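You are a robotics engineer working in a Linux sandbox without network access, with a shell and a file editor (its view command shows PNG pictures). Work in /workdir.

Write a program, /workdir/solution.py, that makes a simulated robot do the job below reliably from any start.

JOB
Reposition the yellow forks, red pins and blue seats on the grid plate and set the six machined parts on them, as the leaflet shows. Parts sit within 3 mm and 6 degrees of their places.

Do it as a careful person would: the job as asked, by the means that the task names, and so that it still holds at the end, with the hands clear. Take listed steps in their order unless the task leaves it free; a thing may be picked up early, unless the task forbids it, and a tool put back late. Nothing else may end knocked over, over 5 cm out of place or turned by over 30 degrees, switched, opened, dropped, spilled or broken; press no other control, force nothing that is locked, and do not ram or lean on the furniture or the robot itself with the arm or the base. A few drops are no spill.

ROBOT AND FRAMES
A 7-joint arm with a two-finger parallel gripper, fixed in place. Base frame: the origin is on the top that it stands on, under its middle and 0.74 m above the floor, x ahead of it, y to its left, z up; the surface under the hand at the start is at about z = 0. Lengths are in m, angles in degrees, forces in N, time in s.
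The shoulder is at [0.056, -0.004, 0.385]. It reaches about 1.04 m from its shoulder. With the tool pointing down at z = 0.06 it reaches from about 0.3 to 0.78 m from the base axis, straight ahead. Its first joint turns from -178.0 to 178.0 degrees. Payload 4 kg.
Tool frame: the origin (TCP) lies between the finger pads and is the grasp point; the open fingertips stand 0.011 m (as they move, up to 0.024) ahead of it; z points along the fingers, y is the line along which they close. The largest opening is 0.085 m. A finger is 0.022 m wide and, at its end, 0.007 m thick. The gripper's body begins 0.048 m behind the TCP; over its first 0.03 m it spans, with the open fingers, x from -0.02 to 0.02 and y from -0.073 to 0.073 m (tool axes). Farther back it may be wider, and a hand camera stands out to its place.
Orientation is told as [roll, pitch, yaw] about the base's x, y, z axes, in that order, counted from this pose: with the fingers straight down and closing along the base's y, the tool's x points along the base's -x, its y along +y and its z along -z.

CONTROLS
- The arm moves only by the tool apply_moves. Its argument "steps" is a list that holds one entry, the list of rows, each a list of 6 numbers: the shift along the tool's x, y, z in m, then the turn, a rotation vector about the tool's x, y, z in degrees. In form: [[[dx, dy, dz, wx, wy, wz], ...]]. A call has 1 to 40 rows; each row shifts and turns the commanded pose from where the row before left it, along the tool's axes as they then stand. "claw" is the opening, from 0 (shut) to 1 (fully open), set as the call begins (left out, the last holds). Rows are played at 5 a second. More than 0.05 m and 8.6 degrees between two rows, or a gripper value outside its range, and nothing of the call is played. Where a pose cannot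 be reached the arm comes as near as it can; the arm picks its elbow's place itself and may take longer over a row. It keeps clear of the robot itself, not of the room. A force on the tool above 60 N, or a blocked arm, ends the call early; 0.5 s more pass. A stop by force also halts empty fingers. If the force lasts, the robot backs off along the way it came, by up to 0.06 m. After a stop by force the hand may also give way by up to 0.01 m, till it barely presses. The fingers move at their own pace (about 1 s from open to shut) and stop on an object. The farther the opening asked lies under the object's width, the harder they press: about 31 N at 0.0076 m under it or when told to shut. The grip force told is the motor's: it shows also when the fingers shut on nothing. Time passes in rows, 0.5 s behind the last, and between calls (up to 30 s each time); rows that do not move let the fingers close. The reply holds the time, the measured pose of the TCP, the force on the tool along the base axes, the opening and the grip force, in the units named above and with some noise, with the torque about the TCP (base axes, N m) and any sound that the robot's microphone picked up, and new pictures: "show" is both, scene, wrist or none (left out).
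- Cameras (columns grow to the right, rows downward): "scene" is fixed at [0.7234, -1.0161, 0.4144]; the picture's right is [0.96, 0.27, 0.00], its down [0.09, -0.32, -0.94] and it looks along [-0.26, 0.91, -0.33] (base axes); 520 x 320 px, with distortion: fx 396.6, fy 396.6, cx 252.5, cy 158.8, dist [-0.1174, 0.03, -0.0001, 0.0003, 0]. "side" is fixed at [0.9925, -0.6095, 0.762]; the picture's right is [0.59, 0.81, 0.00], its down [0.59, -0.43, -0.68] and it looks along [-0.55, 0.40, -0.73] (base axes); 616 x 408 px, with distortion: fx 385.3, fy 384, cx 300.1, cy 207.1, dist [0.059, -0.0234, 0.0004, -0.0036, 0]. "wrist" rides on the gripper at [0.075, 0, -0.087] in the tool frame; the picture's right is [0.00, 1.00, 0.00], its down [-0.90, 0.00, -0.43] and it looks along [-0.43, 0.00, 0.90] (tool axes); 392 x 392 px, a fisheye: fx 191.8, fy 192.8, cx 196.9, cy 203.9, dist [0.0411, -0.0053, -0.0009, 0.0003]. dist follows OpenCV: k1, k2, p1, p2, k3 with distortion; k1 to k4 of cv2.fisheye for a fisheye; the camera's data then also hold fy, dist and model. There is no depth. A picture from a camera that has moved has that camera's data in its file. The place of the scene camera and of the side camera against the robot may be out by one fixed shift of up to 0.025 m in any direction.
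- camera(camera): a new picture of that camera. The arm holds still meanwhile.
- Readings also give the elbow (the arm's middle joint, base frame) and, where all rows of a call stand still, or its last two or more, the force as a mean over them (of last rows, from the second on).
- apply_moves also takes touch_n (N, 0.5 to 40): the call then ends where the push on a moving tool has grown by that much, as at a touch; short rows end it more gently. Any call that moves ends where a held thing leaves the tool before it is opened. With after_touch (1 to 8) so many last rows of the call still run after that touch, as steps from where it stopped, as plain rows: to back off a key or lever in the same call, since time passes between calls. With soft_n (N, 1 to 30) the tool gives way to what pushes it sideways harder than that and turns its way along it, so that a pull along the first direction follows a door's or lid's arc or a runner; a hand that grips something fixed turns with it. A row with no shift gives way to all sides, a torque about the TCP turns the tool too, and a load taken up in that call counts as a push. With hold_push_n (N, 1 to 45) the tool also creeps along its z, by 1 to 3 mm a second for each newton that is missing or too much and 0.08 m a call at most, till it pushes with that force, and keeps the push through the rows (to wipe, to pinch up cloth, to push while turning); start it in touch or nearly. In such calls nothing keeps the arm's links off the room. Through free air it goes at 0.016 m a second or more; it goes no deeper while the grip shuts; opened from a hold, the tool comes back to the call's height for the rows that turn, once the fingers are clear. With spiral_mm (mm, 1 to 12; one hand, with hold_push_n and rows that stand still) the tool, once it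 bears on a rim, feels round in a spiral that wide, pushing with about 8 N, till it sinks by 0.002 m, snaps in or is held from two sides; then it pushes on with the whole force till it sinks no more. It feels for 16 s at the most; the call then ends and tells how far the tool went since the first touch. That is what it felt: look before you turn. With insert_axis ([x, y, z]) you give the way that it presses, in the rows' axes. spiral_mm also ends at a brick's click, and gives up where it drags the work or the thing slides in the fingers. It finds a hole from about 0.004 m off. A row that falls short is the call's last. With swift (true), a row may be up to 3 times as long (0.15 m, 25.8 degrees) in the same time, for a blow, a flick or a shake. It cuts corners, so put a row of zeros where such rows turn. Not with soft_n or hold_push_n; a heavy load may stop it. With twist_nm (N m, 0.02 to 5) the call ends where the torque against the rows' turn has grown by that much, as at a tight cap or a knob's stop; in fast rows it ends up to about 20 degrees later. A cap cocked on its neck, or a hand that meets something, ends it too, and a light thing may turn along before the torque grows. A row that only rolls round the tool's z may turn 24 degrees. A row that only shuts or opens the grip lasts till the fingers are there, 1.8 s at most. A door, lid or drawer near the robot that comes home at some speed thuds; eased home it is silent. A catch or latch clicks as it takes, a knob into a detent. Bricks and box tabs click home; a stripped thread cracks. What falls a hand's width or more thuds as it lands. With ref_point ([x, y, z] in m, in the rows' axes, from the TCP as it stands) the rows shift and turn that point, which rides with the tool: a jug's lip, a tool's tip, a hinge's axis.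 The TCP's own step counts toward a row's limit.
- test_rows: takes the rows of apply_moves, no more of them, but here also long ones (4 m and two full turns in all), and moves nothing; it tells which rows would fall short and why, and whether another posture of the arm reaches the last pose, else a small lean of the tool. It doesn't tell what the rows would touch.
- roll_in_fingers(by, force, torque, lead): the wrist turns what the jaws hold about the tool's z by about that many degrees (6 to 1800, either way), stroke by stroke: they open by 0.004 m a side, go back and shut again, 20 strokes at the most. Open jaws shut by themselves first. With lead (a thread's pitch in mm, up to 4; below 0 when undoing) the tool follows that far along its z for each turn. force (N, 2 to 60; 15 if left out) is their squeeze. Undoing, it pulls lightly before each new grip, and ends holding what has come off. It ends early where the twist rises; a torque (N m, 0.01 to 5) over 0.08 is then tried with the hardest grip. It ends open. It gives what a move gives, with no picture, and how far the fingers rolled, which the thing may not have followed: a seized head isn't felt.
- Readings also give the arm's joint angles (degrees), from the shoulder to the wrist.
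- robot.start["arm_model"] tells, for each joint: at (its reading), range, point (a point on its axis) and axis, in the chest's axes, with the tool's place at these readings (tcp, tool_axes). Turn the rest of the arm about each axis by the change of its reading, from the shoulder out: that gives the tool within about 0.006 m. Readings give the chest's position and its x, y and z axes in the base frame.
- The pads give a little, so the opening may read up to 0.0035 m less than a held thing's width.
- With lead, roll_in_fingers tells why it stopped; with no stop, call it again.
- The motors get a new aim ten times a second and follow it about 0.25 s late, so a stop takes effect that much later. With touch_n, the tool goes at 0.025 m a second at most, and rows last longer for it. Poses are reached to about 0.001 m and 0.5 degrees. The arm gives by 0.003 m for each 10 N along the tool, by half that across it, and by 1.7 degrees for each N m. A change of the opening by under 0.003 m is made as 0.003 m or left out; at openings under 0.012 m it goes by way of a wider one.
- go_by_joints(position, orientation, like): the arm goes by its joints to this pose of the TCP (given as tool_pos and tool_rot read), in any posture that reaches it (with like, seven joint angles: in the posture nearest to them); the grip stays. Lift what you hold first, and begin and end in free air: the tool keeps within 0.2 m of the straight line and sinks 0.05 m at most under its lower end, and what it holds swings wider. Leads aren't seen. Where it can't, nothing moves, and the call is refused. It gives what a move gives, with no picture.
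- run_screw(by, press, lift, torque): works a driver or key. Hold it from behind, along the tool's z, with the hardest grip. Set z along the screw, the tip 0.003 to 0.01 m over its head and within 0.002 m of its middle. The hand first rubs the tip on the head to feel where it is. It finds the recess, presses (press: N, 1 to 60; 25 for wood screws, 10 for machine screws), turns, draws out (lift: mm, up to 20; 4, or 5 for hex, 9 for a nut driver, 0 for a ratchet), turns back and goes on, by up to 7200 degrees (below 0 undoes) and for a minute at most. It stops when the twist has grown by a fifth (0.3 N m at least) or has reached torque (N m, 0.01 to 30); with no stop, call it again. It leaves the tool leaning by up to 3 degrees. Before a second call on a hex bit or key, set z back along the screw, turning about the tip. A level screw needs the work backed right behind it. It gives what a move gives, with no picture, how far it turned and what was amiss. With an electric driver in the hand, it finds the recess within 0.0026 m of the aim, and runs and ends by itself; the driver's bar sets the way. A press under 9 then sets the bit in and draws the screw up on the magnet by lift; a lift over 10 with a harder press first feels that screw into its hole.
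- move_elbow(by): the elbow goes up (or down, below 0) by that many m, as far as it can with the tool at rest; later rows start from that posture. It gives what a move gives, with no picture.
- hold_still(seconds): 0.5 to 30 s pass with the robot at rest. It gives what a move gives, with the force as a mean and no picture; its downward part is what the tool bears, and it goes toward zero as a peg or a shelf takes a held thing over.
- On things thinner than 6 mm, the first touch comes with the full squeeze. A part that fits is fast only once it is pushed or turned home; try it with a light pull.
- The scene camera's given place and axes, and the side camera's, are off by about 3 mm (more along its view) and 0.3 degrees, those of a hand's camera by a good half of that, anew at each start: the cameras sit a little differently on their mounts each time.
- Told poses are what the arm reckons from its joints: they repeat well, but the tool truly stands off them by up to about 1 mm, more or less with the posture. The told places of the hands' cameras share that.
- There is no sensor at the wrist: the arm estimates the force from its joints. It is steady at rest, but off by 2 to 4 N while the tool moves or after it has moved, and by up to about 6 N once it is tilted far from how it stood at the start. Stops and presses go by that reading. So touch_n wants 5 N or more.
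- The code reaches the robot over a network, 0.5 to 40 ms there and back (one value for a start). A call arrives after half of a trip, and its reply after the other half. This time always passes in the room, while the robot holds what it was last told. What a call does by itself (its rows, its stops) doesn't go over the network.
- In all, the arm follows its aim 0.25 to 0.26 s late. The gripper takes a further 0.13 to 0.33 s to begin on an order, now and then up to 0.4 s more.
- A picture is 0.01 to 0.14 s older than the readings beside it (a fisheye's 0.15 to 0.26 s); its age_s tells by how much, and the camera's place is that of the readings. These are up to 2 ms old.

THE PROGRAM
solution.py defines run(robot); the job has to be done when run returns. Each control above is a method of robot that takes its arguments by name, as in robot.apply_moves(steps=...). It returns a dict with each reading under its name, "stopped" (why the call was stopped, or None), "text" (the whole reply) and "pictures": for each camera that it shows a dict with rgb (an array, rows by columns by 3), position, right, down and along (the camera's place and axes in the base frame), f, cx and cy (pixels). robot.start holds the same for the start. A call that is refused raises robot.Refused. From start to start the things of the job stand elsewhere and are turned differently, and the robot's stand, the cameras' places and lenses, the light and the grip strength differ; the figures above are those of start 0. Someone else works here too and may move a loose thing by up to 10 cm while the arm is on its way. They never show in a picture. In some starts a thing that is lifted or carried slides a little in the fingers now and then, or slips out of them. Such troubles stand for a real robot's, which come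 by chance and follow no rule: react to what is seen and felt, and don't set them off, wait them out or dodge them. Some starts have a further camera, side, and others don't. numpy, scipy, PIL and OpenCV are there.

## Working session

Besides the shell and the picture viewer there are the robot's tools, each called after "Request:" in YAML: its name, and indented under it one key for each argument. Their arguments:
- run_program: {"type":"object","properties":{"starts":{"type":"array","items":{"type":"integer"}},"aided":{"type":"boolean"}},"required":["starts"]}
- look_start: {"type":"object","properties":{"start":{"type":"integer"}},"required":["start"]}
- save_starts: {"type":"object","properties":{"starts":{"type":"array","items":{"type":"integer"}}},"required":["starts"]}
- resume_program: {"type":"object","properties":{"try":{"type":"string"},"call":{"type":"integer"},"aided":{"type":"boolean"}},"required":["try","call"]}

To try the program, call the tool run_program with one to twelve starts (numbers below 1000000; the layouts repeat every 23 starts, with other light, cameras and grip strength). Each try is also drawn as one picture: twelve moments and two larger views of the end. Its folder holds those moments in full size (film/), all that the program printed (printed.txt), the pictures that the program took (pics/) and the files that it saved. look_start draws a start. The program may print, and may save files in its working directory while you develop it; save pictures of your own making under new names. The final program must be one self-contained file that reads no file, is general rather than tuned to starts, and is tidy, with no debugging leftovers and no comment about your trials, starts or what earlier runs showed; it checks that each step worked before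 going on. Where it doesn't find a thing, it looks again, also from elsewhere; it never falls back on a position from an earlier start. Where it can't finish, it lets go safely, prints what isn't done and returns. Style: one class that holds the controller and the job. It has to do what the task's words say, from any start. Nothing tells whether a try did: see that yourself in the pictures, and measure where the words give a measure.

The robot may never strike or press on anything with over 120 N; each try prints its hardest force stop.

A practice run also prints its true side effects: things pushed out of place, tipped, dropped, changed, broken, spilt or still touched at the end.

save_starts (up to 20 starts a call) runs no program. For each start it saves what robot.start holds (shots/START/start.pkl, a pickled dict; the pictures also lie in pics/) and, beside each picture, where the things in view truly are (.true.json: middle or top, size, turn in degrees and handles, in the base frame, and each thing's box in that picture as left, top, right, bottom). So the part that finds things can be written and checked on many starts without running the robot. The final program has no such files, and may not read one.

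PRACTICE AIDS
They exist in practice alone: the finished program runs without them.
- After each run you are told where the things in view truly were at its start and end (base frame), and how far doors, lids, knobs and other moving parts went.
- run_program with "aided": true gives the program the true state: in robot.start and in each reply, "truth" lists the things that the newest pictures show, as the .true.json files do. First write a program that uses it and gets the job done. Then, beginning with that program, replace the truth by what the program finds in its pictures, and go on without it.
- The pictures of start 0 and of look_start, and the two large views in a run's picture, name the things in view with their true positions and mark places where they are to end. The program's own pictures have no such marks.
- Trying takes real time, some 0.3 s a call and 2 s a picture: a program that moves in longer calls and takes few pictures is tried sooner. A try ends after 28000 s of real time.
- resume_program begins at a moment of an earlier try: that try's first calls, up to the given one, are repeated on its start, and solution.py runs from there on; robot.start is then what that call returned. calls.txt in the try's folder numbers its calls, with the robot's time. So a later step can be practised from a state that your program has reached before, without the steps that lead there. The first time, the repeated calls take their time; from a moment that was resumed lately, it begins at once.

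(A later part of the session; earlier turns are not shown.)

```bash
cd /workdir && cat src/g_arm.py src/h_plan.py
```

```text
# ---------------------------------------------------------------- arm and hand

SHOULDER = np.array([0.06, 0.0, 0.3848])
UPPER_ARM, ELBOW_OFFSET, FOREARM, WRIST_TO_TCP = 0.4208, 0.0118, 0.3144, 0.3095
HALF_TURN = np.diag([-1.0, -1.0, 1.0])
MAX_OPENING, FAR = 85 * MM, 0.8
SLANTS = np.array([turn(Z, way) @ turn(Y, lean) @ turn(Z, spin) @ DOWN for lean in (0, 18, 34, 48)
                   for way in range(0, 360 if lean else 1, 30) for spin in range(0, 360, 30)])


def forward(q):
    """Tool pose, elbow and wrist for joint angles."""
    upper_arm = turn(Z, q[..., 0]) @ turn(Y, q[..., 1])
    forearm = upper_arm @ turn(Z, -q[..., 2]) @ turn(Y, q[..., 3])
    elbow = SHOULDER + upper_arm @ [0, -ELBOW_OFFSET, UPPER_ARM]
    wrist = elbow + forearm @ [0, ELBOW_OFFSET, FOREARM]
    R = forearm @ turn(Z, -q[..., 4]) @ turn(Y, q[..., 5]) @ turn(Z, -q[..., 6]) @ HALF_TURN
    return pose(R, wrist + WRIST_TO_TCP * R[..., 2]), elbow, wrist


def postures(T):
    """The two elbow-up postures (n x 2 x 7) for tool poses, and how strained each is."""
    T = T.reshape(-1, 4, 4)
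    w = T[:, :3, 3] - WRIST_TO_TCP * T[:, :3, 2] - SHOULDER
    cosine = (np.sum(w * w, 1) - UPPER_ARM ** 2 - FOREARM ** 2) / (2 * UPPER_ARM * FOREARM)
    bend = np.arccos(np.clip(cosine, -1, 1))
    out = np.hypot(w[:, 0], w[:, 1])
    lean = np.arctan2(out, w[:, 2]) - np.arctan2(FOREARM * np.sin(bend), UPPER_ARM + FOREARM * np.cos(bend))
    M = turn(Y, -np.degrees(lean + bend)) @ turn(Z, -heading(w)) @ T[:, :3, :3] @ HALF_TURN
    q = np.degrees(np.stack([np.arctan2(w[:, 1], w[:, 0]), lean, 0 * bend, bend, -np.arctan2(M[:, 1, 2], M[:, 0, 2]),
                             np.arccos(np.clip(M[:, 2, 2], -1, 1)), -np.arctan2(M[:, 2, 1], -M[:, 2, 0])], 1))
    q = np.stack([q, wrap(q * [1, 1, 1, 1, 1, -1, 1] + [0, 0, 0, 0, 180, 0, 180])], 1)
    a = abs(q)
    spare = np.min([150 - a[..., 0], 120 - a[..., 1], a[..., 3] - 12, 142 - a[..., 3],
                    167 - a[..., 4], 113 - a[..., 5], 167 - a[..., 6]], 0)
    strain = np.clip(1 - spare / 15, 0, 1) + 0.8 * np.clip(1 - a[..., 5] / 22, 0, 1)
    return q, np.where((spare > 0) & (out > 0.12)[:, None], strain, np.inf)


def tip_reach(width):
    """How far the fingertips stand ahead of the TCP at an opening."""
    return 11 * MM + 0.95 * (np.sqrt(0.0571 ** 2 - (width / 2 - 0.0049) ** 2) - 0.043)


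def hand_boxes(width):
    """The hand as boxes in the tool frame: two corners and a spacing for points on it."""
    w, tip = width / 2 / MM, tip_reach(width) / MM
    finger = [((-11, w, tip - 6), (11, w + 7.5, tip), 6), ((-11, w, tip - 38), (11, w + 13.5, tip - 6), 8),
              ((-19, w + 2, -50), (19, w + 32, tip - 36), 10), ((-19, 0, -100), (19, max(w + 31, 68), -48), 12)]
    mirrored = [((a[0], -b[1], a[2]), (b[0], -a[1], b[2]), s) for a, b, s in finger]
    body = [((-34, -34, -165), (34, 34, -100), 14), ((-56, -17, -127), (38, 17, -86), 14),
            ((63, -16, -122), (97, 16, -85), 12), ((36, -46, -172), (81, 46, -136), 16)]
    return [(np.array(a) * MM, np.array(b) * MM, s * MM) for a, b, s in finger + mirrored + body]


@functools.lru_cache(64)
def hand_points(width, boxes=range(12)):
    """Points all over the hand's surface."""
    points = []
    for low, high, spacing in (hand_boxes(width)[k] for k in boxes):
        axes = [np.linspace(a, b, int(np.ceil((b - a) / spacing)) + 1) for a, b in zip(low, high)]
        cells = np.stack(np.meshgrid(*axes), -1).reshape(-1, 3)
        points.append(cells[np.any(np.isclose(cells, low) | np.isclose(cells, high), 1)])
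    return np.concatenate(points)


def behind_box(eye, points, low, high):
    """Whether the line from the eye to each point passes through a box."""
    way = points - eye
    way = np.where(abs(way) < 1e-9, 1e-9, way)
    a, b = (low - eye) / way, (high - eye) / way
    enter, leave = np.minimum(a, b).max(-1), np.maximum(a, b).min(-1)
    return (enter < leave) & (enter < 1) & (leave > 0)


# ---------------------------------------------------------------- the room

PLATFORM = np.array([[-0.09, -0.135, 0.068], [0.125, 0.235, 0.1]])
COLUMNS = [((0, 0), 0.115, 0.07), ((-0.05, 0.185), 0.035, 2.0), (SHOULDER[:2], 0.06, 0.45)]
STAND_BOXES = [PLATFORM] + [np.array([[x - r, y - r, 0.07], [x + r, y + r, top]]) for (x, y), r, top in COLUMNS[1:]]
CELL, MAP_CORNER, MAP_SIZE = 2 * MM, np.array([-0.5, -1.0]), (1000, 900)
MARGINS, FLOOR_GAP = np.array([2, 5, 10, 24]) * MM, 1.2 * MM


def stand_distance(points):
    """How far the points are from the robot's own stand."""
    gap = np.linalg.norm(np.maximum(np.maximum(PLATFORM[0] - points, points - PLATFORM[1]), 0), axis=-1)
    for middle, radius, top in COLUMNS:
        aside = np.hypot(points[..., 0] - middle[0], points[..., 1] - middle[1]) - radius
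        gap = np.minimum(gap, np.maximum(aside, points[..., 2] - top))
    return gap


def map_cells(points):
    cells = ((points[..., :2] - MAP_CORNER) / CELL + 0.5).astype(np.int32)
    return np.clip(cells[..., 1], 0, MAP_SIZE[0] - 1), np.clip(cells[..., 0], 0, MAP_SIZE[1] - 1)


def map_grid(z=0.0):
    return level_grid(*[MAP_CORNER[k] + CELL * np.arange(MAP_SIZE[1 - k]) for k in (0, 1)], z)


def widened(heights, by):
    if by > 6 * CELL:
        coarse = cv2.dilate(heights, np.ones((4, 4), np.uint8), anchor=(0, 0))[::4, ::4]
        return np.kron(widened(coarse, by / 4) if by <= 24 * CELL else widened(widened(coarse, by / 8), by / 8),
                       np.ones((4, 4), np.float32))
    return cv2.dilate(heights, cv2.getStructuringElement(cv2.MORPH_ELLIPSE, (2 * round(by / CELL) + 1,) * 2))


def make_room(floor, walls, solids):
    """Height maps of all that is in the way, with growing margins round it."""
    tops = walls.copy()
    for points in solids:
        np.maximum.at(tops, map_cells(points), points[:, 2].astype(np.float32))
    tops[tops <= 0] = -1
    layers = [np.maximum(widened(floor, min(m, 4 * MM)) + FLOOR_GAP, widened(tops, m) + m) for m in MARGINS[:3]]
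    both = np.maximum(tops, floor)
    return Record(floor=floor, tops=both, layers=np.stack(layers, -1).astype(np.float32),
                  transit=widened(both, MARGINS[3]) + MARGINS[3], arm=widened(both, 0.056) + 0.05,
                  to_back=cv2.distanceTransform((walls < 0.5).astype(np.uint8), cv2.DIST_L2, 3) * CELL)


def crowding(room, points):
    """How tightly sets of points (n x m x 3) pass what is in the way: 0 if freely, inf if not at all."""
    under = (room.layers[map_cells(points)] > points[..., 2:]).any(1)
    cost = np.where(under[:, 0], np.inf, under[:, 1] * 1.5 + under[:, 2] * 0.5)
    near = np.isfinite(cost) & (points[..., 0].min(1) < PLATFORM[1, 0] + 0.03)
    gap = stand_distance(points[near]).min(1, initial=1)
    cost[near] += np.where(gap < 5 * MM, np.inf, 2 * np.clip(1 - gap / 0.025, 0, 1))
    return cost


def arm_crowding(room, q):
    """How tightly the arm's links, in each posture, pass the room and the stand: 0 if freely, inf if not at all."""
    T, elbow, wrist = forward(q)
    flange = carry(T, [0, 0, -0.19])
    points = np.concatenate([np.linspace(a, b, 5, axis=-2) for a, b in ((elbow, wrist), (wrist, flange))], -2)
    cells = map_cells(points)
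    clear = ((room.arm[cells] < points[..., 2]) & (stand_distance(points) > 0.06)).all(-1)
    gap = (room.to_back[cells][..., :5] - np.linspace(0.17, 0.09, 5)).min(-1)
    return np.where(clear, np.maximum(-gap, 0) / 0.03, np.inf)


def way_clear(room, qa, qb, points):
    """Whether the hand's points and the arm pass freely as the joints go from qa to qb."""
    q = np.linspace(qa, qb, 2 + int(abs(qb - qa).max() / 2.5))
    at = carry(forward(q)[0], points)
    return bool(np.all(np.maximum(room.transit[map_cells(at)], 0.045) < at[..., 2]) and stand_distance(at).min() > 0.02
                and np.isfinite(arm_crowding(room, q)).all())


def ways_off(T, room, points):
    """Free postures that the hand gets to from a pose by rising, straight or aslant.

    Each comes with a cost, and with whether the joints have room to spare all the way.
    """
    lifts, fine = np.array([0, 0.025, 0.05, 0.08, 0.12, 0.16, 0.21, 0.27, 0.34]), np.arange(0.008, 0.34, 0.008)
    found = []
    for slant in (0, 0.6, -0.6) + (-2,) * bool(np.hypot(*T[:2, 3]) > FAR):
        way = Z + slant * unit(T[:3, 3] * [1, 1, 0])
        tight = crowding(room, carry(shifted(T, fine[:, None] * way), points))
        blocked = (np.isinf(tight) | (tight > max(tight[0], 1)) & (slant < -1)) & (slant != 0)
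        tops = shifted(T, lifts[:, None] * way)
        q, strain = postures(tops)
        # What is dropped from high up and far out may bounce out of reach.
        costs = lifts * (5 + 60 * np.maximum(np.hypot(*tops[:, :2, 3].T) - FAR, 0)) + 1.2 * (slant != 0)
        for k, w in itertools.product(range(np.sum(lifts < fine[blocked].min(initial=1))), (0, 1)):
            if (k == 0 or np.isfinite(strain[k, w]) or 25 < q[k, w, 3] < 144) and abs(q[k, w] - q[0, w]).max() < 100 \
                    and (k or not slant) and way_clear(room, q[k, w], q[k, w], points):
                found.append((costs[k] + min(strain[:k + 1, w].max(), 1), q[k, w], np.isfinite(strain[:k + 1, w]).all()))
    return found


def find_route(room, points, starts, ends):
    """Postures that lead from one of the starts to one of the ends (each with a cost), clear of everything."""
    pairs = sorted(((abs(b - a).max() / 60 + first + second, a, b) for first, a in starts for second, b in ends),
                   key=lambda pair: pair[0])
    for _, a, b in pairs[:60] + pairs[60::5]:
        if way_clear(room, a, b, points):
            return [a, b]
    for (_, a, b), swing in itertools.product(pairs[::len(pairs) // 25 + 1], (0, -25, 25, -50, 50)):
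        via = np.array([(a[0] + b[0]) / 2 + swing, 15, 0, 85, *(a[4:] + b[4:]) / 2])
        if way_clear(room, a, via, points) and way_clear(room, via, b, points):
            return [a, via, b]
    return None


# ---------------------------------------------------------------- choosing grips
# Faces to grip (mm): closing direction, width, middle, half the contact's size
# along one direction in the pads' plane and across it, and a cost.

FACES = {"fork": [(s * X, 68, (0, 15.2, 47), Z, 21, 6.5, 0) for s in (1, -1)]
         + [(s * Y, 13.7, (0, 15.2, 44), Z, 8, 30, 0) for s in (1, -1)]
         + [(s * Y, 13.7, (x, 15.2, 56), Z, 16, 10, 1) for s in (1, -1) for x in (-22, 22)]
         + [(s * X, 80, (0, 4.2, 17.6), Y, 17, 4.5, 3) for s in (1, -1)],
         "pin": [(Y, 23.7, (0, 0, 20.6), Z, 7.4, 0, 0)] + [(s * Z, 46.5, (0, 0, 23.5), X, 2, 2, 3) for s in (1, -1)],
         "seat": [(Y, 37.8, (0, 0, 24), Z, 11, 0, 0)],
         "shaft": [(Y, 27.7, (0, 0, 0), X, 34, 0, 0), (Z, 24, (0, 0, 0), X, 34, 6.5, 0),
                   (Y, 27.7, (22, 0, 0), X, 12, 0, 1), (Z, 24, (22, 0, 0), X, 12, 6.5, 1)],
         "pillow block": [(Y, 32, (0, 0, 26), Z, 17, 18, 0), (X, 36, (0, 0, 24), Z, 10, 15, 0)],
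         "tie bar": [(Y, 21.8, (0, 0, 7.5), X, 34, 7, 0), (Z, 15, (0, 0, 7.5), X, 34, 10, 0),
                     (Y, 21.8, (32, 0, 7.5), X, 20, 7, 1), (Z, 15, (32, 0, 7.5), X, 20, 10, 1)],
         **dict.fromkeys(ROUND[2:], [(Y, 34, (0, 0, 34.1), Z, 4.4, 0, 0), (Y, 28, (0, 0, 15), Z, 14, 0, 2)]
                         + [(s * Z, 38.6, (0, 0, 19.3), X, 9, 9, 2) for s in (1, -1)])}
BACK_OFF, DRAG, REGRIP_COST = 55 * MM, 36 * MM, 3.0
ROOM_TO_OPEN, LEAST_ROOM = 10 * MM, 4.5 * MM
MOST_SKEW = 24 * 37 * MM  # degrees askew times width: the wider a thing, the less the closing fingers can turn it


def make_grips(kind, shape):
    """All sound grips on the thing: the tool's pose in its frame, the width and a cost.

    Grips that differ only by a shift of the pads are one family.
    """
    holds, widths, costs, families = [], [], [], []
    for number, (closing, width, middle, along, long, wide, extra) in enumerate(FACES[kind]):
        width, middle, step = width * MM, np.array(middle) * MM, 4 if extra else 2 if kind in ROUND else 3
        patch = level_grid(np.linspace(-long, long, 21), np.linspace(-wide, wide, 5), 0).reshape(-1, 3) * MM
        patch = middle + patch @ [along, np.cross(closing, along), closing]
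        R = turn(closing, np.arange(0, 360, 7.5)) @ np.stack([np.cross(closing, along), closing, along], 1)
        tip, side = tip_reach(width), 12 if wide or long > 10 else 8
        offsets = level_grid(np.arange(-side, side + 1, step), np.arange(-6, 22, step), 0)[..., [0, 2, 1]] * MM - tip * Z
        hold = pose(R[:, None, None], middle + np.einsum("aij,dxj->adxi", R, offsets))
        at = carry(inverse(hold), patch)
        share = soft(np.minimum(11 * MM - abs(at[..., 0]), 18 * MM - abs(at[..., 2] - tip + 18 * MM)), 0.5 * MM, MM) + 1e-9
        centre = np.average(at, -2, np.broadcast_to(share[..., None], at.shape))
        firm = np.average(np.linalg.norm(at - centre[..., None, :], axis=-1), -1, share) * (share.sum(-1) > 4)
        firm = np.minimum(firm / min(firm.max(), 5.5 * MM), 1)
        margin = np.minimum(14 * MM - abs(centre[..., 0]), tip - centre[..., 2])
        lever = np.linalg.norm((carry(inverse(hold), shape.inner.mean(0)) - centre)[..., ::2], axis=-1)
        cost = 3 * (1 - firm) + 1.5 * np.clip(1 - margin / (12 * MM), 0, 1) + lever / 0.05 + extra
        sound = (firm > 0.45) & (margin > 3 * MM)
        sound[sound] = touch(shape, hold[sound], swept_hand(min(width + ROOM_TO_OPEN, MAX_OPENING))) < -2 * MM
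        cost[~sound] = np.inf
        sound[:, 1:] &= cost[:, 1:] < np.minimum.accumulate(cost, 1)[:, :-1] - 0.02
        holds.append(hold[sound]), costs.append(cost[sound]), widths.append(np.full(sound.sum(), width))
        families.append(np.nonzero(sound)[0] + number * len(R))
    hold, width, cost, family = map(np.concatenate, (holds, widths, costs, families))
    _, family = np.unique(family, return_inverse=True)
    heads = [np.argmin(np.where(family == f, cost, np.inf)) for f in range(family.max() + 1)]
    return Record(hold=hold, width=width, cost=cost, family=family, heads=hold[heads])


def swept_hand(width):
    """Points on the inner side of the open hand, at its place and on the way there."""
    points = hand_points(width, range(8))
    points = points[(abs(points[:, 1]) < width / 2 + 8 * MM) & (points[:, 2] > -55 * MM)]
    return np.concatenate([points, points[points[:, 2] > 0] - 0.03 * Z])


def touch(shape, tools, points):
    """How deep the hand's points reach into the thing, for tool poses in its frame."""
    return depth_in(shape, carry(tools, points)).max(1, initial=-1)


def symmetries(kind, step=15):
    """The turns that leave the thing looking the same."""
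    if kind in ROUND:
        return pose(turn(Z, np.arange(0, 360, step)))
    if kind == "fork":
        return np.eye(4)[None]
    rolls = pose(turn(X, np.arange(0, 360, 60) if kind == "shaft" else np.zeros(1)))
    if kind == "tie bar":
        rolls = np.array([np.eye(4), pose(turn(X, 180), 15 * MM * Z)])
    return np.concatenate([rolls, pose(turn(Z, 180)) @ rolls])


def make_station(thing, T, room, bans, hand=None):
    """A pose of the thing, with a first estimate of what each grip costs there.

    Where the thing is picked up (hand is then the hand's present pose, and
    grips like it are preferred) the fingers may come in barely open, or askew
    if it lies loose, since they turn it as they close.  Grips like a ban are barred.
    """
    grips, same = thing.shape.grips, symmetries(thing.kind)
    if thing.kind in ROUND and abs(T[2, 2]) < 0.98:
        same = pose(turn(Z, np.degrees(np.arctan2(T[2, 1], T[2, 0])))) @ same
    styles = [(0, ROOM_TO_OPEN, 0)] + [(0, LEAST_ROOM, 2.5)] * (hand is not None)
    under = room.floor[map_cells(carry(T, thing.shape.inner))]
    if hand is not None and under.max() == 0 and thing.kind not in ROUND:
        styles += [(skew, ROOM_TO_OPEN + abs(skew) * 0.8 * MM, abs(skew) / 8) for skew in (-12, 12, -24, 24)]
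    middle = pose(p=carry(T, thing.shape.middle))
    poses = np.concatenate([middle @ pose(turn(Z, skew)) @ inverse(middle) @ T @ same for skew, _, _ in styles])
    askew, slack, extra = np.repeat(styles, len(same), 0).T
    tools = (poses @ grips.heads[:, None]).reshape(-1, 4, 4)
    lean = angle_between(tools[:, :3, 2], -Z)
    cost = (lean / 50) ** 2 + 2 * tools[:, 2, 1] ** 2 + np.tile(extra, len(grips.heads))
    cost += np.where(lean < 80, postures(tools @ pose(p=15 * MM * Z))[1].min(1), np.inf) * 0.5
    if hand is not None:
        cost += 0.7 * np.minimum(twist(tools, hand) / 15, 1)
    for ban in bans:
        cost[(np.linalg.norm(tools[:, :3, 3] - ban[:3, 3], axis=1) < 0.04) & (twist(tools, ban) < 12)] = np.inf
    cost = cost.reshape(-1, len(poses))[grips.family]
    up = np.einsum("ek,gkj->jge", poses[:, 2], grips.hold)
    tips = up[3] + up[2] * tip_reach(grips.width)[:, None] - 11 * MM * abs(up[0]) - grips.width[:, None] / 2 * abs(up[1])
    cost[(tips < under.min() + FLOOR_GAP) | (np.outer(grips.width, abs(askew)) > MOST_SKEW)] = np.inf
    return Record(T=T, place=None, poses=poses, askew=askew, slack=slack, room=room, cost=cost, best=cost.min(1),
                  checked=~np.isfinite(cost))


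def in_the_hand(T):
    """The station of a thing that is held already."""
    return Record(poses=T[None], slack=np.zeros(1), cost=np.zeros((1, 1)), best=np.zeros(1), checked=np.ones((1, 1), bool))


def check_grips(thing, station, g, e):
    """Adds to the costs of some grips what it takes to get the hand there and away."""
    grips, room = thing.shape.grips, station.room
    for width, slack in set(zip(grips.width[g], station.slack[e])):
        some = (grips.width[g] == width) & (station.slack[e] == slack)
        tools, opening = station.poses[e[some]] @ grips.hold[g[some]], min(width + slack, MAX_OPENING)
        q = postures(tools)[0]
        strain = np.max([postures(end)[1] for end in (tools, tools @ pose(p=-BACK_OFF * Z), shifted(tools, 0.05 * Z))], 0)
        strain = (strain + arm_crowding(room, q)).min(1)
        cost = np.where(np.isfinite(strain), 0.0, np.inf)
        hand = np.r_[hand_points(opening), hand_points(width, (0, 4))]
        for points in (hand[::7], hand, hand - 0.4 * BACK_OFF * Z, hand - BACK_OFF * Z):
            free = np.isfinite(cost)
            cost[free] = np.maximum(cost[free], crowding(room, carry(tools[free], points)))
        if slack > ROOM_TO_OPEN:
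            free = np.nonzero(np.isfinite(cost))[0]
            turned = carry(station.poses[e[some][free]], thing.shape.skin)
            cost[free[(touch(thing.shape, inverse(station.T) @ tools[free], swept_hand(opening)) > -2 * MM)
                      | (room.tops[map_cells(turned)] > turned[..., 2] + 3 * MM).any(1)]] = np.inf
        station.cost[g[some], e[some]] += cost + 0.5 * strain
    station.checked[g, e] = True
    tried = np.zeros((len(grips.heads), len(station.poses)))
    np.add.at(tried, (grips.family[g], e), np.where(np.isfinite(station.cost[g, e]), 0.01, 0.05))
    station.cost += tried[grips.family] * ~station.checked
    station.best = station.cost.min(1)


def cheapest_way(thing, start, stops, ends, patience=150):
    """The best series of moves from the start, by at most two stops, to one of the ends.

    Gives its cost and its first move, or (inf, None).
    """
    grips = thing.shape.grips
    stations = [start, *stops, *ends]
    first_end = 1 + len(stops)

    def leg_costs(k):
        usable = np.nonzero(np.isfinite(stations[k].best))[0]
        return np.min(np.array([s.best[usable] for s in stations]) + (stations[k].best + grips.cost)[usable], 1, initial=np.inf)

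    legs = np.array([leg_costs(k) for k in range(len(stations))])
    for _ in range(patience):
        ways = [((0, k), legs[0, k]) for k in range(first_end, len(stations))]
        if stops:
            last = legs[:first_end, first_end:].argmin(1) + first_end
            rest = legs[np.arange(first_end), last][1:] + REGRIP_COST
            k = np.argmin(legs[0, 1:first_end] + rest)
            ways.append(((0, k + 1, last[k + 1]), legs[0, k + 1] + rest[k]))
            both = legs[0, 1:first_end, None] + REGRIP_COST + legs[1:first_end, 1:first_end] + rest
            j, k = np.unravel_index(np.argmin(both), both.shape)
            ways.append(((0, j + 1, k + 1, last[k + 1]), both[j, k]))
        way, total = min(ways, key=lambda w: w[1], default=(None, np.inf))
        if not np.isfinite(total):
            break
        plan, changed = [], set()
        for a, b in zip(way, way[1:]):
            both = stations[a].best + stations[b].best + grips.cost
            g = np.argmin(both)
            plan.append((stations[a], g, stations[b]))
            for k in (a, b):
                s = stations[k]
                if not s.checked[g, np.argmin(s.cost[g])]:
                    usable = np.nonzero(np.isfinite(both))[0]
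                    usable = usable[np.isfinite(s.best[usable])]
                    whole = np.where(s.checked[usable], np.inf, s.cost[usable] + (both[usable] - s.best[usable])[:, None])
                    top = np.argsort(whole, axis=None)[:min(120, np.isfinite(whole).sum())]
                    check_grips(thing, s, usable[top // whole.shape[1]], top % whole.shape[1])
                    changed.add(k)
        if not changed:
            a, g, b = plan[0]
            i, j = np.argmin(a.cost[g]), np.argmin(b.cost[g])
            return total, Record(pick=a.poses[i] @ grips.hold[g], hold=grips.hold[g], width=grips.width[g],
                                 opening=min(grips.width[g] + a.slack[i], MAX_OPENING), goal=b.poses[j], place=b.place)
        for k in changed:
            legs[k] = legs[:, k] = leg_costs(k)
    return np.inf, None


# ---------------------------------------------------------------- the leaflet's steps
# Each place: what goes there, between which holes, its heading on the plate,
# the height of its origin over the plate and how far it slides home (mm).

STEPS = [[("fork", "A3 A4", -90, -13, 13), ("fork", "C3 C4", 90, -13, 13)],
         [("pin", hole, 0, -13, 13) for hole in ("A1", "B1", "C1", "D2")],
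         [("seat", hole, 0, -12.7, 13) for hole in ("E4", "F3", "G4")],
         [("pillow block", "A1 B1", 0, 16, 19)], [("tie bar", "C1 D2", 45, 16, 19)],
         [("shaft", "A3 C4", 0, 45.8, 24)],
         [("brass bush", "E4", 0, 12.7, 11)], [("steel bush", "F3", 0, 12.7, 11)], [("nylon bush", "G4", 0, 12.7, 11)]]


def make_place(kind, holes, yaw, height, depth):
    middle = np.mean([HOLES[HOLE_NAMES.index(name)] for name in holes.split()], 0)
    return Record(kind=kind, holes=holes.split(), on_plate=pose(turn(Z, yaw), middle + height * MM * Z), depth=depth * MM)


def hole_places(kind):
    """Every place in the plate's holes that a fork, a pin or a seat could take."""
    if kind != "fork":
        return [make_place(kind, name, 0, -13, 13) for name in HOLE_NAMES] * (kind in PEGGED)
    return [make_place(kind, f"{a} {b}", heading(q - p) + flip, -13, 13)
            for (a, p), (b, q) in itertools.combinations(zip(HOLE_NAMES, HOLES), 2)
            if np.linalg.norm(q - p) < 1.01 * PITCH for flip in (0, 180)]


def clearance(room, plate, level=0.0):
    """For each cell of the map, how far off the bench's edges, the stand and all above the level are."""
    grid = map_grid(0.07)
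    local = carry(inverse(plate), grid)[..., :2]
    free = (room.tops <= level) & np.all((local > BENCH[0] + 0.03) & (local < BENCH[1]), -1) & (stand_distance(grid) > 0.03)
    return cv2.distanceTransform(free.astype(np.uint8), cv2.DIST_L2, 5) * CELL


def free_spots(room, plate, count, keep_off=()):
    """Roomy places on the bench that the hand reaches well, away from some points."""
    grid, gap = map_grid()[::4, ::4], clearance(room, plate)[::4, ::4]
    merit = np.minimum(gap, 0.13) - 0.35 * abs(np.linalg.norm(grid, axis=-1) - 0.5) - (gap < 0.075)
    merit -= 0.006 * np.maximum(abs(heading(grid - SHOULDER)) - 65, 0)
    for point in keep_off:
        merit -= 0.2 * (np.linalg.norm(grid - point, axis=-1) < 0.16)
    spots = []
    while len(spots) < count and merit.max() > -0.5:
        spots.append(grid[np.unravel_index(np.argmax(merit), merit.shape)])
        merit -= np.linalg.norm(grid - spots[-1], axis=-1) < 0.14
    return spots


def plan_drag(thing, room, plate):
    """The tool's pose with the shut fingertips on the thing's back, and a shift that gains the thing room."""
    solid, skin = carry(thing.T, thing.shape.solid), carry(thing.T, thing.shape.skin)
    back = solid[solid[:, 2] > solid[:, 2].max() - 1.5 * MM].mean(0)
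    gap = np.minimum(clearance(room, plate, skin[:, 2].min() + 5 * MM), 0.04)
    shifts = turn(Z, np.arange(0, 360, 15)) @ X * DRAG
    gaps = gap[map_cells(skin + np.multiply.outer([0.2, 0.5, 1], shifts)[:, :, None])]
    gains = (gaps.mean(2) + gaps.min(2)).sum(0) - 0.01 * np.linalg.norm(back + shifts, axis=1)
    hand = hand_points(0.0)
    for by in shifts[np.argsort(-gains)[:6]]:
        R = np.tile(SLANTS, (3, 1, 1))
        aside = np.repeat([-0.15, 0, 0.15], len(SLANTS))
        tools = pose(R, back - R[:, :, 2] * tip_reach(0) + aside[:, None] * by)
        tools[:, 2, 3] += back[2] - MM - carry(tools, hand)[..., 2].min(1)
        cost = angle_between(R[:, :, 2], -Z) / 15 + 3 * aside - 0.5 * abs(R[:, :, 0] @ unit(by))
        for shift in (0.03 * Z, 0 * by, by / 2, by):
            q, strain = postures(shifted(tools, shift))
            cost += ((strain + arm_crowding(room, q)).min(1) + crowding(room, carry(shifted(tools, shift), hand))) / 3
        if np.isfinite(cost).any():
            return tools[np.argmin(cost)], by
    return None, None
```

```bash
cd /workdir && cat src/k_ctl.py
```

```text
# ---------------------------------------------------------------- the robot

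SETTLE = 4  # rows of rest before a picture, which is older than the readings beside it


class Trouble(Exception):
    """A step that did not come off."""


class FixtureSetter:
    """The controller and the job."""

    def __init__(self, robot):
        self.robot = robot
        self.reading = robot.start
        self.shapes = make_shapes()
        self.mount = np.eye(4)
        self.white = np.ones(3)
        self.plate = None
        self.floor = np.zeros(MAP_SIZE, np.float32)
        self.walls = np.zeros(MAP_SIZE, np.float32)
        self.leaflet = None
        self.things = []
        self.lost = []
        self.held = None
        self.grasp = None
        self.gripped = None
        self.picked = None
        self.camera = carry(inverse(self.tool), robot.start["pictures"]["wrist"]["position"])
        self.bans = []
        self.last = None
        self.studied = np.zeros(3)
        self.steps = [[make_place(*row) for row in step] for step in STEPS]
        self.places = sum(self.steps, [])

    # -- moving

    @property
    def tool(self):
        R = Rotation.from_euler("xyz", self.reading["tool_rot"], degrees=True).as_matrix() @ DOWN
        return pose(R, self.reading["tool_pos"])

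    @property
    def opening(self):
        return self.reading["gripper_width"]

    @property
    def joints(self):
        return np.array(self.reading["joint angles"], float)

    def note(self, reading):
        """Keeps a reading, and notices when the held thing slips."""
        before, self.reading = self.opening, reading
        if self.held is not None and (before - self.opening > 4 * MM or "left the tool" in str(reading["stopped"])):
            raise Trouble(f"the {self.held.kind} slipped")

    def glide(self, goals, step=0.04, rest=0, **options):
        """Moves straight through the poses.  Tells whether it got to the end unstopped."""
        rows, T = [], self.tool
        for goal in goals:
            shift, spin = goal[:3, 3] - T[:3, 3], rotation_vector(T[:3, :3].T @ goal[:3, :3])
            count = int(max(np.linalg.norm(shift) / step, np.degrees(np.linalg.norm(spin)) / 8)) + 1
            for k in range(count):
                R = T[:3, :3] @ Rotation.from_rotvec(spin * k / count).as_matrix()
                rows.append(np.r_[R.T @ shift / count, np.degrees(spin) / count].tolist())
            T = goal
        rows += [[0.0] * 6] * rest
        for k in range(0, len(rows), 40):
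            self.note(self.robot.apply_moves(steps=[rows[k:k + 40]], **options))
            if self.reading["stopped"]:
                return False
        return True

    def open_to(self, width):
        self.glide([], rest=1, claw=float(np.clip(width / MAX_OPENING, 0, 1)))

    def room(self, without=(), extra=()):
        solids = [carry(t.T, t.shape.solid) for t in self.things if t is not self.held
                  and not any(t is other for other in without)]
        return make_room(self.floor, self.walls, solids + list(extra))

    def load_points(self):
        """Points on the hand and on what it holds, in the tool frame."""
        points = hand_points(self.opening)[::2]
        return points if self.held is None else np.r_[points, carry(self.grasp, self.held.shape.skin)]

    def posture(self):
        """The present posture, as it would be with the elbow straight up."""
        both = postures(self.tool)[0][0]
        return both[np.argmin(abs(both - self.joints).sum(1))]

    def go_by_joints(self, q):
        T = forward(q)[0]
        angles = Rotation.from_matrix(T[:3, :3] @ DOWN).as_euler("xyz", degrees=True)
        self.note(self.robot.go_by_joints(position=T[:3, 3].tolist(), orientation=angles.tolist(), like=q.tolist()))
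        if self.reading["stopped"]:
            self.glide([shifted(self.tool, 0.05 * Z)], step=0.02)
            raise Trouble("the arm was stopped on its way")

    def swing(self, qa, qb, splits=3):
        """Goes by the joints from one posture to another, in parts that keep near a straight line."""
        path = forward(np.linspace(qa, qb, 21))[0][:, :3, 3]
        direct = np.linalg.norm(path - np.linspace(path[0], path[-1], 21), axis=1).max() < 0.15
        if not splits or direct and path[:, 2].min() > min(path[0, 2], path[-1, 2]) - 0.035:
            try:
                return self.go_by_joints(qb)
            except self.robot.Refused:
                if not splits:
                    raise Trouble("the arm refused a move") from None
        self.swing(qa, (qa + qb) / 2, splits - 1)
        self.swing((qa + qb) / 2, qb, splits - 1)

    def retreat(self):
        """Gets the arm out of a tight spot: up, and round toward the plate."""
        here, room, points = self.tool, self.room(), self.load_points()
        swing = np.clip(wrap(heading(self.plate[:3, 3]) - heading(here[:3, 3])), -20, 20)
        out = unit(here[:3, 3] * [1, 1, 0]) * np.clip(0.55 - np.hypot(*here[:2, 3]), -0.08, 0.08)
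        share = np.linspace(0, 1, 9)
        for rise in (0.02, 0.06, 0.12, 0.2, 0.3):
            path = pose(turn(Z, swing * share)) @ shifted(here, rise * Z + share[:, None] * out)
            if crowding(room, carry(path, points)).max() < 2:
                self.glide(path[::4], step=0.02)
                return

    def route_from_above(self, top, ends, **options):
        """Rises to a pose, or farther, till there is a way by the joints from wherever the arm has put its elbow."""
        room, points = self.room(), self.load_points()
        for rise in (0.004, 0.04, 0.09, None, None):
            if rise is None:
                self.retreat()
            else:
                self.glide([shifted(top, rise * Z)], **options)
            if stops := find_route(room, points, [(0, self.joints)], ends):
                return stops
        raise Trouble("no clear way for the arm")

    def travel(self, goal, **options):
        """Rises, goes over to above the goal and comes down to it."""
        room, points, now = self.room(), self.load_points(), self.posture()
        starts = [(cost, q) for cost, q, _ in ways_off(self.tool, room, points) if abs(q - now).max() < 100]
        ends = [(cost, q) for cost, q, sure in ways_off(goal, room, points) if sure]
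        if not ends:
            raise Trouble("no clear way for the arm")
        stops = np.array(find_route(room, points, starts, ends) or [self.joints])
        # In rows the arm swings its elbow out as it likes, so only short and simple ways are gone in rows.
        rolled = abs(np.diff([self.joints, *stops], axis=0))[:, ::2].sum(0).max()
        if len(stops) == 2 and rolled < 28 and abs(stops[:, 5]).min() > 14:
            between = np.linspace(*stops, 2 + int(abs(stops[1] - stops[0]).max() / 12))
            self.glide([*forward(between)[0], goal], rest=SETTLE, **options)
        else:
            stops = self.route_from_above(forward(stops[0])[0] if len(stops) > 1 else self.tool, ends, **options)
            for a, b in zip(stops, stops[1:]):
                self.swing(a, b)
            self.glide([goal], rest=SETTLE)
        if not self.is_at(goal, 8 * MM, 3):
            raise Trouble("the arm did not get where it should")

    def is_at(self, goal, distance, degrees):
        return np.linalg.norm((goal - self.tool)[:3, 3]) < distance and twist(goal, self.tool) < degrees

    # -- looking

    def picture(self):
        shot = self.robot.camera(camera="wrist")["pictures"]["wrist"]
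        view = make_view(shot, self.mount, self.tool, self.opening)
        classify(view, self.white)
        if self.leaflet is not None:
            weigh(view, self.plate, self.leaflet)
        return view

    def squared(self, view):
        """The view, moved so that the plate's holes in it lie where they belong."""
        view.T = self.plate @ inverse(plate_as_seen(view, self.plate)) @ view.T
        return view

    def look_at(self, target, distance, side=None, unlike=()):
        """Takes a picture of a point, from as straight above as is handy.

        side is the heading that the camera should have; unlike are views that
        this one should differ from.
        """
        eyes = target - SLANTS[:, :, 2] * distance
        R = SLANTS @ turn(Y, 8)
        goals = pose(R, eyes - R @ self.camera)
        q, strain = postures(goals)
        room = self.room()
        cost = strain + abs(q - self.posture()).max(2) / 90 + arm_crowding(room, q) / 2
        cost = cost.min(1) + (angle_between(SLANTS[:, :, 2], -Z) / 25) ** 2
        if side is not None:
            cost += (wrap(heading(R[:, :, 0]) - side) / 50) ** 2
        for view in unlike:
            cost += 6 * np.clip(1 - angle_between(view.T[:3, 3] - target, eyes - target) / 30, 0, 1)
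        sight = np.linspace(eyes, target + 0.05 * Z, 30, axis=1)
        cost += 5 * ((room.tops[map_cells(sight)] > sight[..., 2]) | (stand_distance(sight) <= 0)).any(1)
        points = self.load_points()
        usable = [k for k in np.argsort(cost)[:150] if np.isfinite(cost[k])]
        at = carry(goals[usable], points)
        clear = (room.transit[map_cells(at)] < at[..., 2]).all(1) & (stand_distance(at).min(1, initial=1) > 0.02)
        for k in np.array(usable, int)[clear][:3]:
            try:
                self.travel(goals[k])
                return self.picture()
            except Trouble:
                continue
        return None

    def find_the_plate(self):
        """Finds the plate and, from it, where the bench ends."""
        pictures = self.robot.start["pictures"]
        plates = (find_plate(make_view(pictures[name])) for name in ("wrist", "side", "scene") if name in pictures)
        self.plate = next((T for T in plates if T is not None), None)
        self.walls[:] = 0.23
        for way, side in itertools.product((0, 25, -25), (90, 0)):
            if self.plate is None:
                view = self.look_at(turn(Z, way) @ [0.5, 0, 0], 0.48, side)
                self.plate = view and find_plate(view)
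        if self.plate is None:
            raise Trouble("the plate was not found")
        self.set_plate(self.plate)
        local = carry(inverse(self.plate), map_grid().reshape(-1, 3)).reshape(*MAP_SIZE, 3)
        behind = local[..., 1] - PLATE_HALF[1]
        self.walls = np.select([behind > 0.27, behind > 0.05], [1.0, np.minimum(0.09 + 2 * (behind - 0.05), 0.28)],
                               0.09).astype(np.float32)

    def set_plate(self, plate):
        self.plate = plate
        local = (map_grid() - plate[:3, 3]) @ plate[:3, :3]
        self.floor = (np.all(abs(local[..., :2]) < PLATE_HALF, -1) * PLATE_TOP).astype(np.float32)

    def survey(self):
        """Pictures the whole bench from above."""
        spots = [(0, 0.03, 0), (0.33, 0.08, -90), (0.33, -0.2, -90), (0, -0.22, -90), (-0.33, -0.2, 90),
                 (-0.33, 0.08, 90), (0, 0.05, 180)]
        views = []
        for x, y, side in spots:
            target = carry(self.plate, [x, y, -PLATE_TOP])
            while stand_distance(target + 0.08 * Z) < 0.06:
                target[:2] += unit(target[:2] - PLATFORM.mean(0)[:2]) * 0.01
            views.append(self.look_at(target, 0.33, heading(self.plate[:3, 0]) + side))
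        return [view for view in views if view is not None]

    def take_stock(self):
        """Measures the plate, the camera, the leaflet and every thing on the bench."""
        self.find_the_plate()
        views = self.survey()
        plate = next((T for T in map(find_plate, views) if T is not None), self.plate)
        plate, self.mount = calibrate(views, plate)
        self.set_plate(plate)
        self.white = white_balance(views, plate)
        for view in views:
            view.T = view.told @ self.mount
            classify(view, self.white)
        self.leaflet = find_leaflet(views, plate)
        if self.leaflet is None:
            raise Trouble("the leaflet was not found")
        self.walls = wall_heights(map_grid(), plate, self.leaflet)
        for view in views:
            weigh(view, plate, self.leaflet)
        self.discover(views, plate[:3, 3], 0.62)

    def missing(self):
        return [kind for kind, count in COUNTS.items() for _ in range(count - sum(t.kind == kind for t in self.things))]

    def recall(self, hopes, views, least):
        """Adds to the known things those missing ones that the views show where they are hoped to be."""
        for thing in hopes:
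            near = self.clear_views(thing, views) if thing.kind in self.missing() else []
            if len(near) > 1:
                fit, second = sorted((self.refit(thing, [view]) for view in near), key=lambda fit: -fit.quality)[:2]
                agreed = second.quality > 0.8 * least and mean_shift(fit.shape, fit.T, second.T) < 4 * MM
                if agreed and fit.quality > least + 0.2 * (not self.is_placed(fit)) and self.has_room(fit):
                    self.things.append(fit)

    def discover(self, views, middle, reach):
        """Adds to the known things those missing ones that the views show near a point."""
        self.recall(self.lost[::-1], views, 0.42)
        borne = [hole for p in self.places if p.kind not in PEGGED and self.filled(p) for hole in p.holes]
        for place in self.places:
            if place.kind in self.missing() and set(place.holes) & set(borne) and not self.filled(place):
                self.things.append(self.as_placed(place))
        self.things += recognise(self.shapes, self.missing(), self.things, views, self.plate, self.leaflet, middle, reach)

    def has_room(self, fit, instead=None):
        """Whether a thing can be where a fit puts it, for all the other things."""
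        return not any(overlap(fit.shape, fit.T, t) for t in self.things
                       if t is not instead and (t.kind == fit.kind or not self.is_placed(t)))

    def clear_views(self, thing, views):
        """Those of the views that show the thing from near by, with little in front of it."""
        points, others, clear = carry(thing.T, thing.shape.inner), self.neighbours(thing), []
        points = points[points[:, 2] >= np.percentile(points[:, 2], 35)]
        for view in best_views(views, points.mean(0)):
            eye = view.T[:3, 3]
            covered = np.any([~in_sight(view, points)] + [hidden(*other, points, eye) for other in others], 0)
            if np.linalg.norm(eye - points.mean(0)) < 0.36 and covered.mean() < 0.25 \
                    and visible_edges(thing.shape, thing.T, view, others)[2].sum() > 20:
                clear.append(view)
        return clear

    def review(self, views):
        """Forgets the things that the views show to be gone from where they were, and lists them."""
        seen = [(thing, self.clear_views(thing, views)) for thing in self.things if thing is not self.held]
        gone = [thing for thing, near in seen if near and self.refit(thing, near, 4).quality < 0.2]
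        for thing in gone:
            self.forget(thing)
        return gone

    def forget(self, thing):
        self.things = [t for t in self.things if t is not thing]
        self.lost.append(thing)

    def search(self, spot, views=()):
        """Looks for missing things round a spot from several sides, then over the whole bench."""
        views = list(views)
        self.walls, walls = np.maximum(self.walls, 0.08), self.walls
        try:
            for distance in (0.24, 0.24, 0.32, 0.32):
                view = self.look_at(spot * [1, 1, 0] + PLATE_TOP * Z, distance, unlike=views)
                views += [] if view is None else [self.squared(view)]
                if len(views) > 1:
                    self.review(views)
                    self.discover(views, spot, distance * 0.8)
                if not self.missing():
                    return
            overview = self.survey()
            self.review(overview)
            self.discover(overview, self.plate[:3, 3], 0.62)
            self.recall([self.as_placed(place) for place in self.places], views + overview, 0.3)
        finally:
            self.walls = walls

    def comb_bench(self, kind):
        """Searches one part of the bench after another.  Tells whether a thing of the kind turned up."""
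        before = self.missing().count(kind)
        for x, y in ((0, 0), (0.38, 0.1), (0.35, -0.2), (0, -0.25), (-0.35, -0.2), (-0.38, 0.1), (0.12, 0.05), (-0.12, 0.05)):
            self.search(carry(self.plate, [x, y, 0]))
            if self.missing().count(kind) < before:
                return True
        return False

    def find_anew(self, thing, views=()):
        self.forget(thing)
        self.search(carry(thing.T, thing.shape.middle), views)

    def as_placed(self, place):
        return make_thing(place.kind, self.shapes[place.kind], self.plate @ place.on_plate)

    def neighbours(self, thing):
        return [(t.shape, t.T) for t in self.things if t is not thing and t is not self.held
                and np.linalg.norm((t.T - thing.T)[:3, 3]) < 0.12]

    def refit(self, thing, views, reach=6, anew=False):
        """The thing as the views show it near where it was, or right on its place if that suits them as well.

        With anew, all the other ways in which it could lie there are tried too.
        """
        kind, shape, others = thing.kind, thing.shape, self.neighbours(thing)
        best = fitted_either_way(kind, shape, thing.T, views, reach, others, thing.lead)
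        if anew:
            rivals = candidates(kind, shape, views, carry(thing.T, shape.middle) * [1, 1, 0], self.plate, others)
            best = max([best] + [fit for fit in rivals if fit.merit > best.merit + 0.08 and self.has_room(fit, thing)],
                       key=lambda fit: fit.merit)
        for place in self.places:
            if self.sits(thing, place, 3) or self.sits(best, place, 3):
                goals = self.plate @ place.on_plate @ symmetries(kind)
                goal = goals[np.argmin(twist(goals, thing.T))]
                loose = (1, 1, 0.02, 15 if kind == "shaft" else 0.02, 0.02, 1)
                T, quality = fit_pose(shape, goal, views, loose, self.plate[:3, :3], 4, others=others)
                seated = make_thing(kind, shape, T, quality)
                if quality > best.quality - 0.15 and self.sits(seated, place, 1.5):
                    seated.T = T if kind == "shaft" else goal
                    return seated
        return best

    def confirm(self, thing, view):
        """Measures the thing anew in a close view.  If it isn't there, it is searched for."""
        fit = self.refit(thing, [view], anew=not self.is_placed(thing))
        if fit.quality > (0.33 if mean_shift(thing.shape, thing.T, fit.T) < 3.5 * MM or self.is_placed(fit) else 0.48):
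            thing.T, thing.lead = fit.T, fit.lead
            return True
        self.find_anew(thing, [view])
        return False
```

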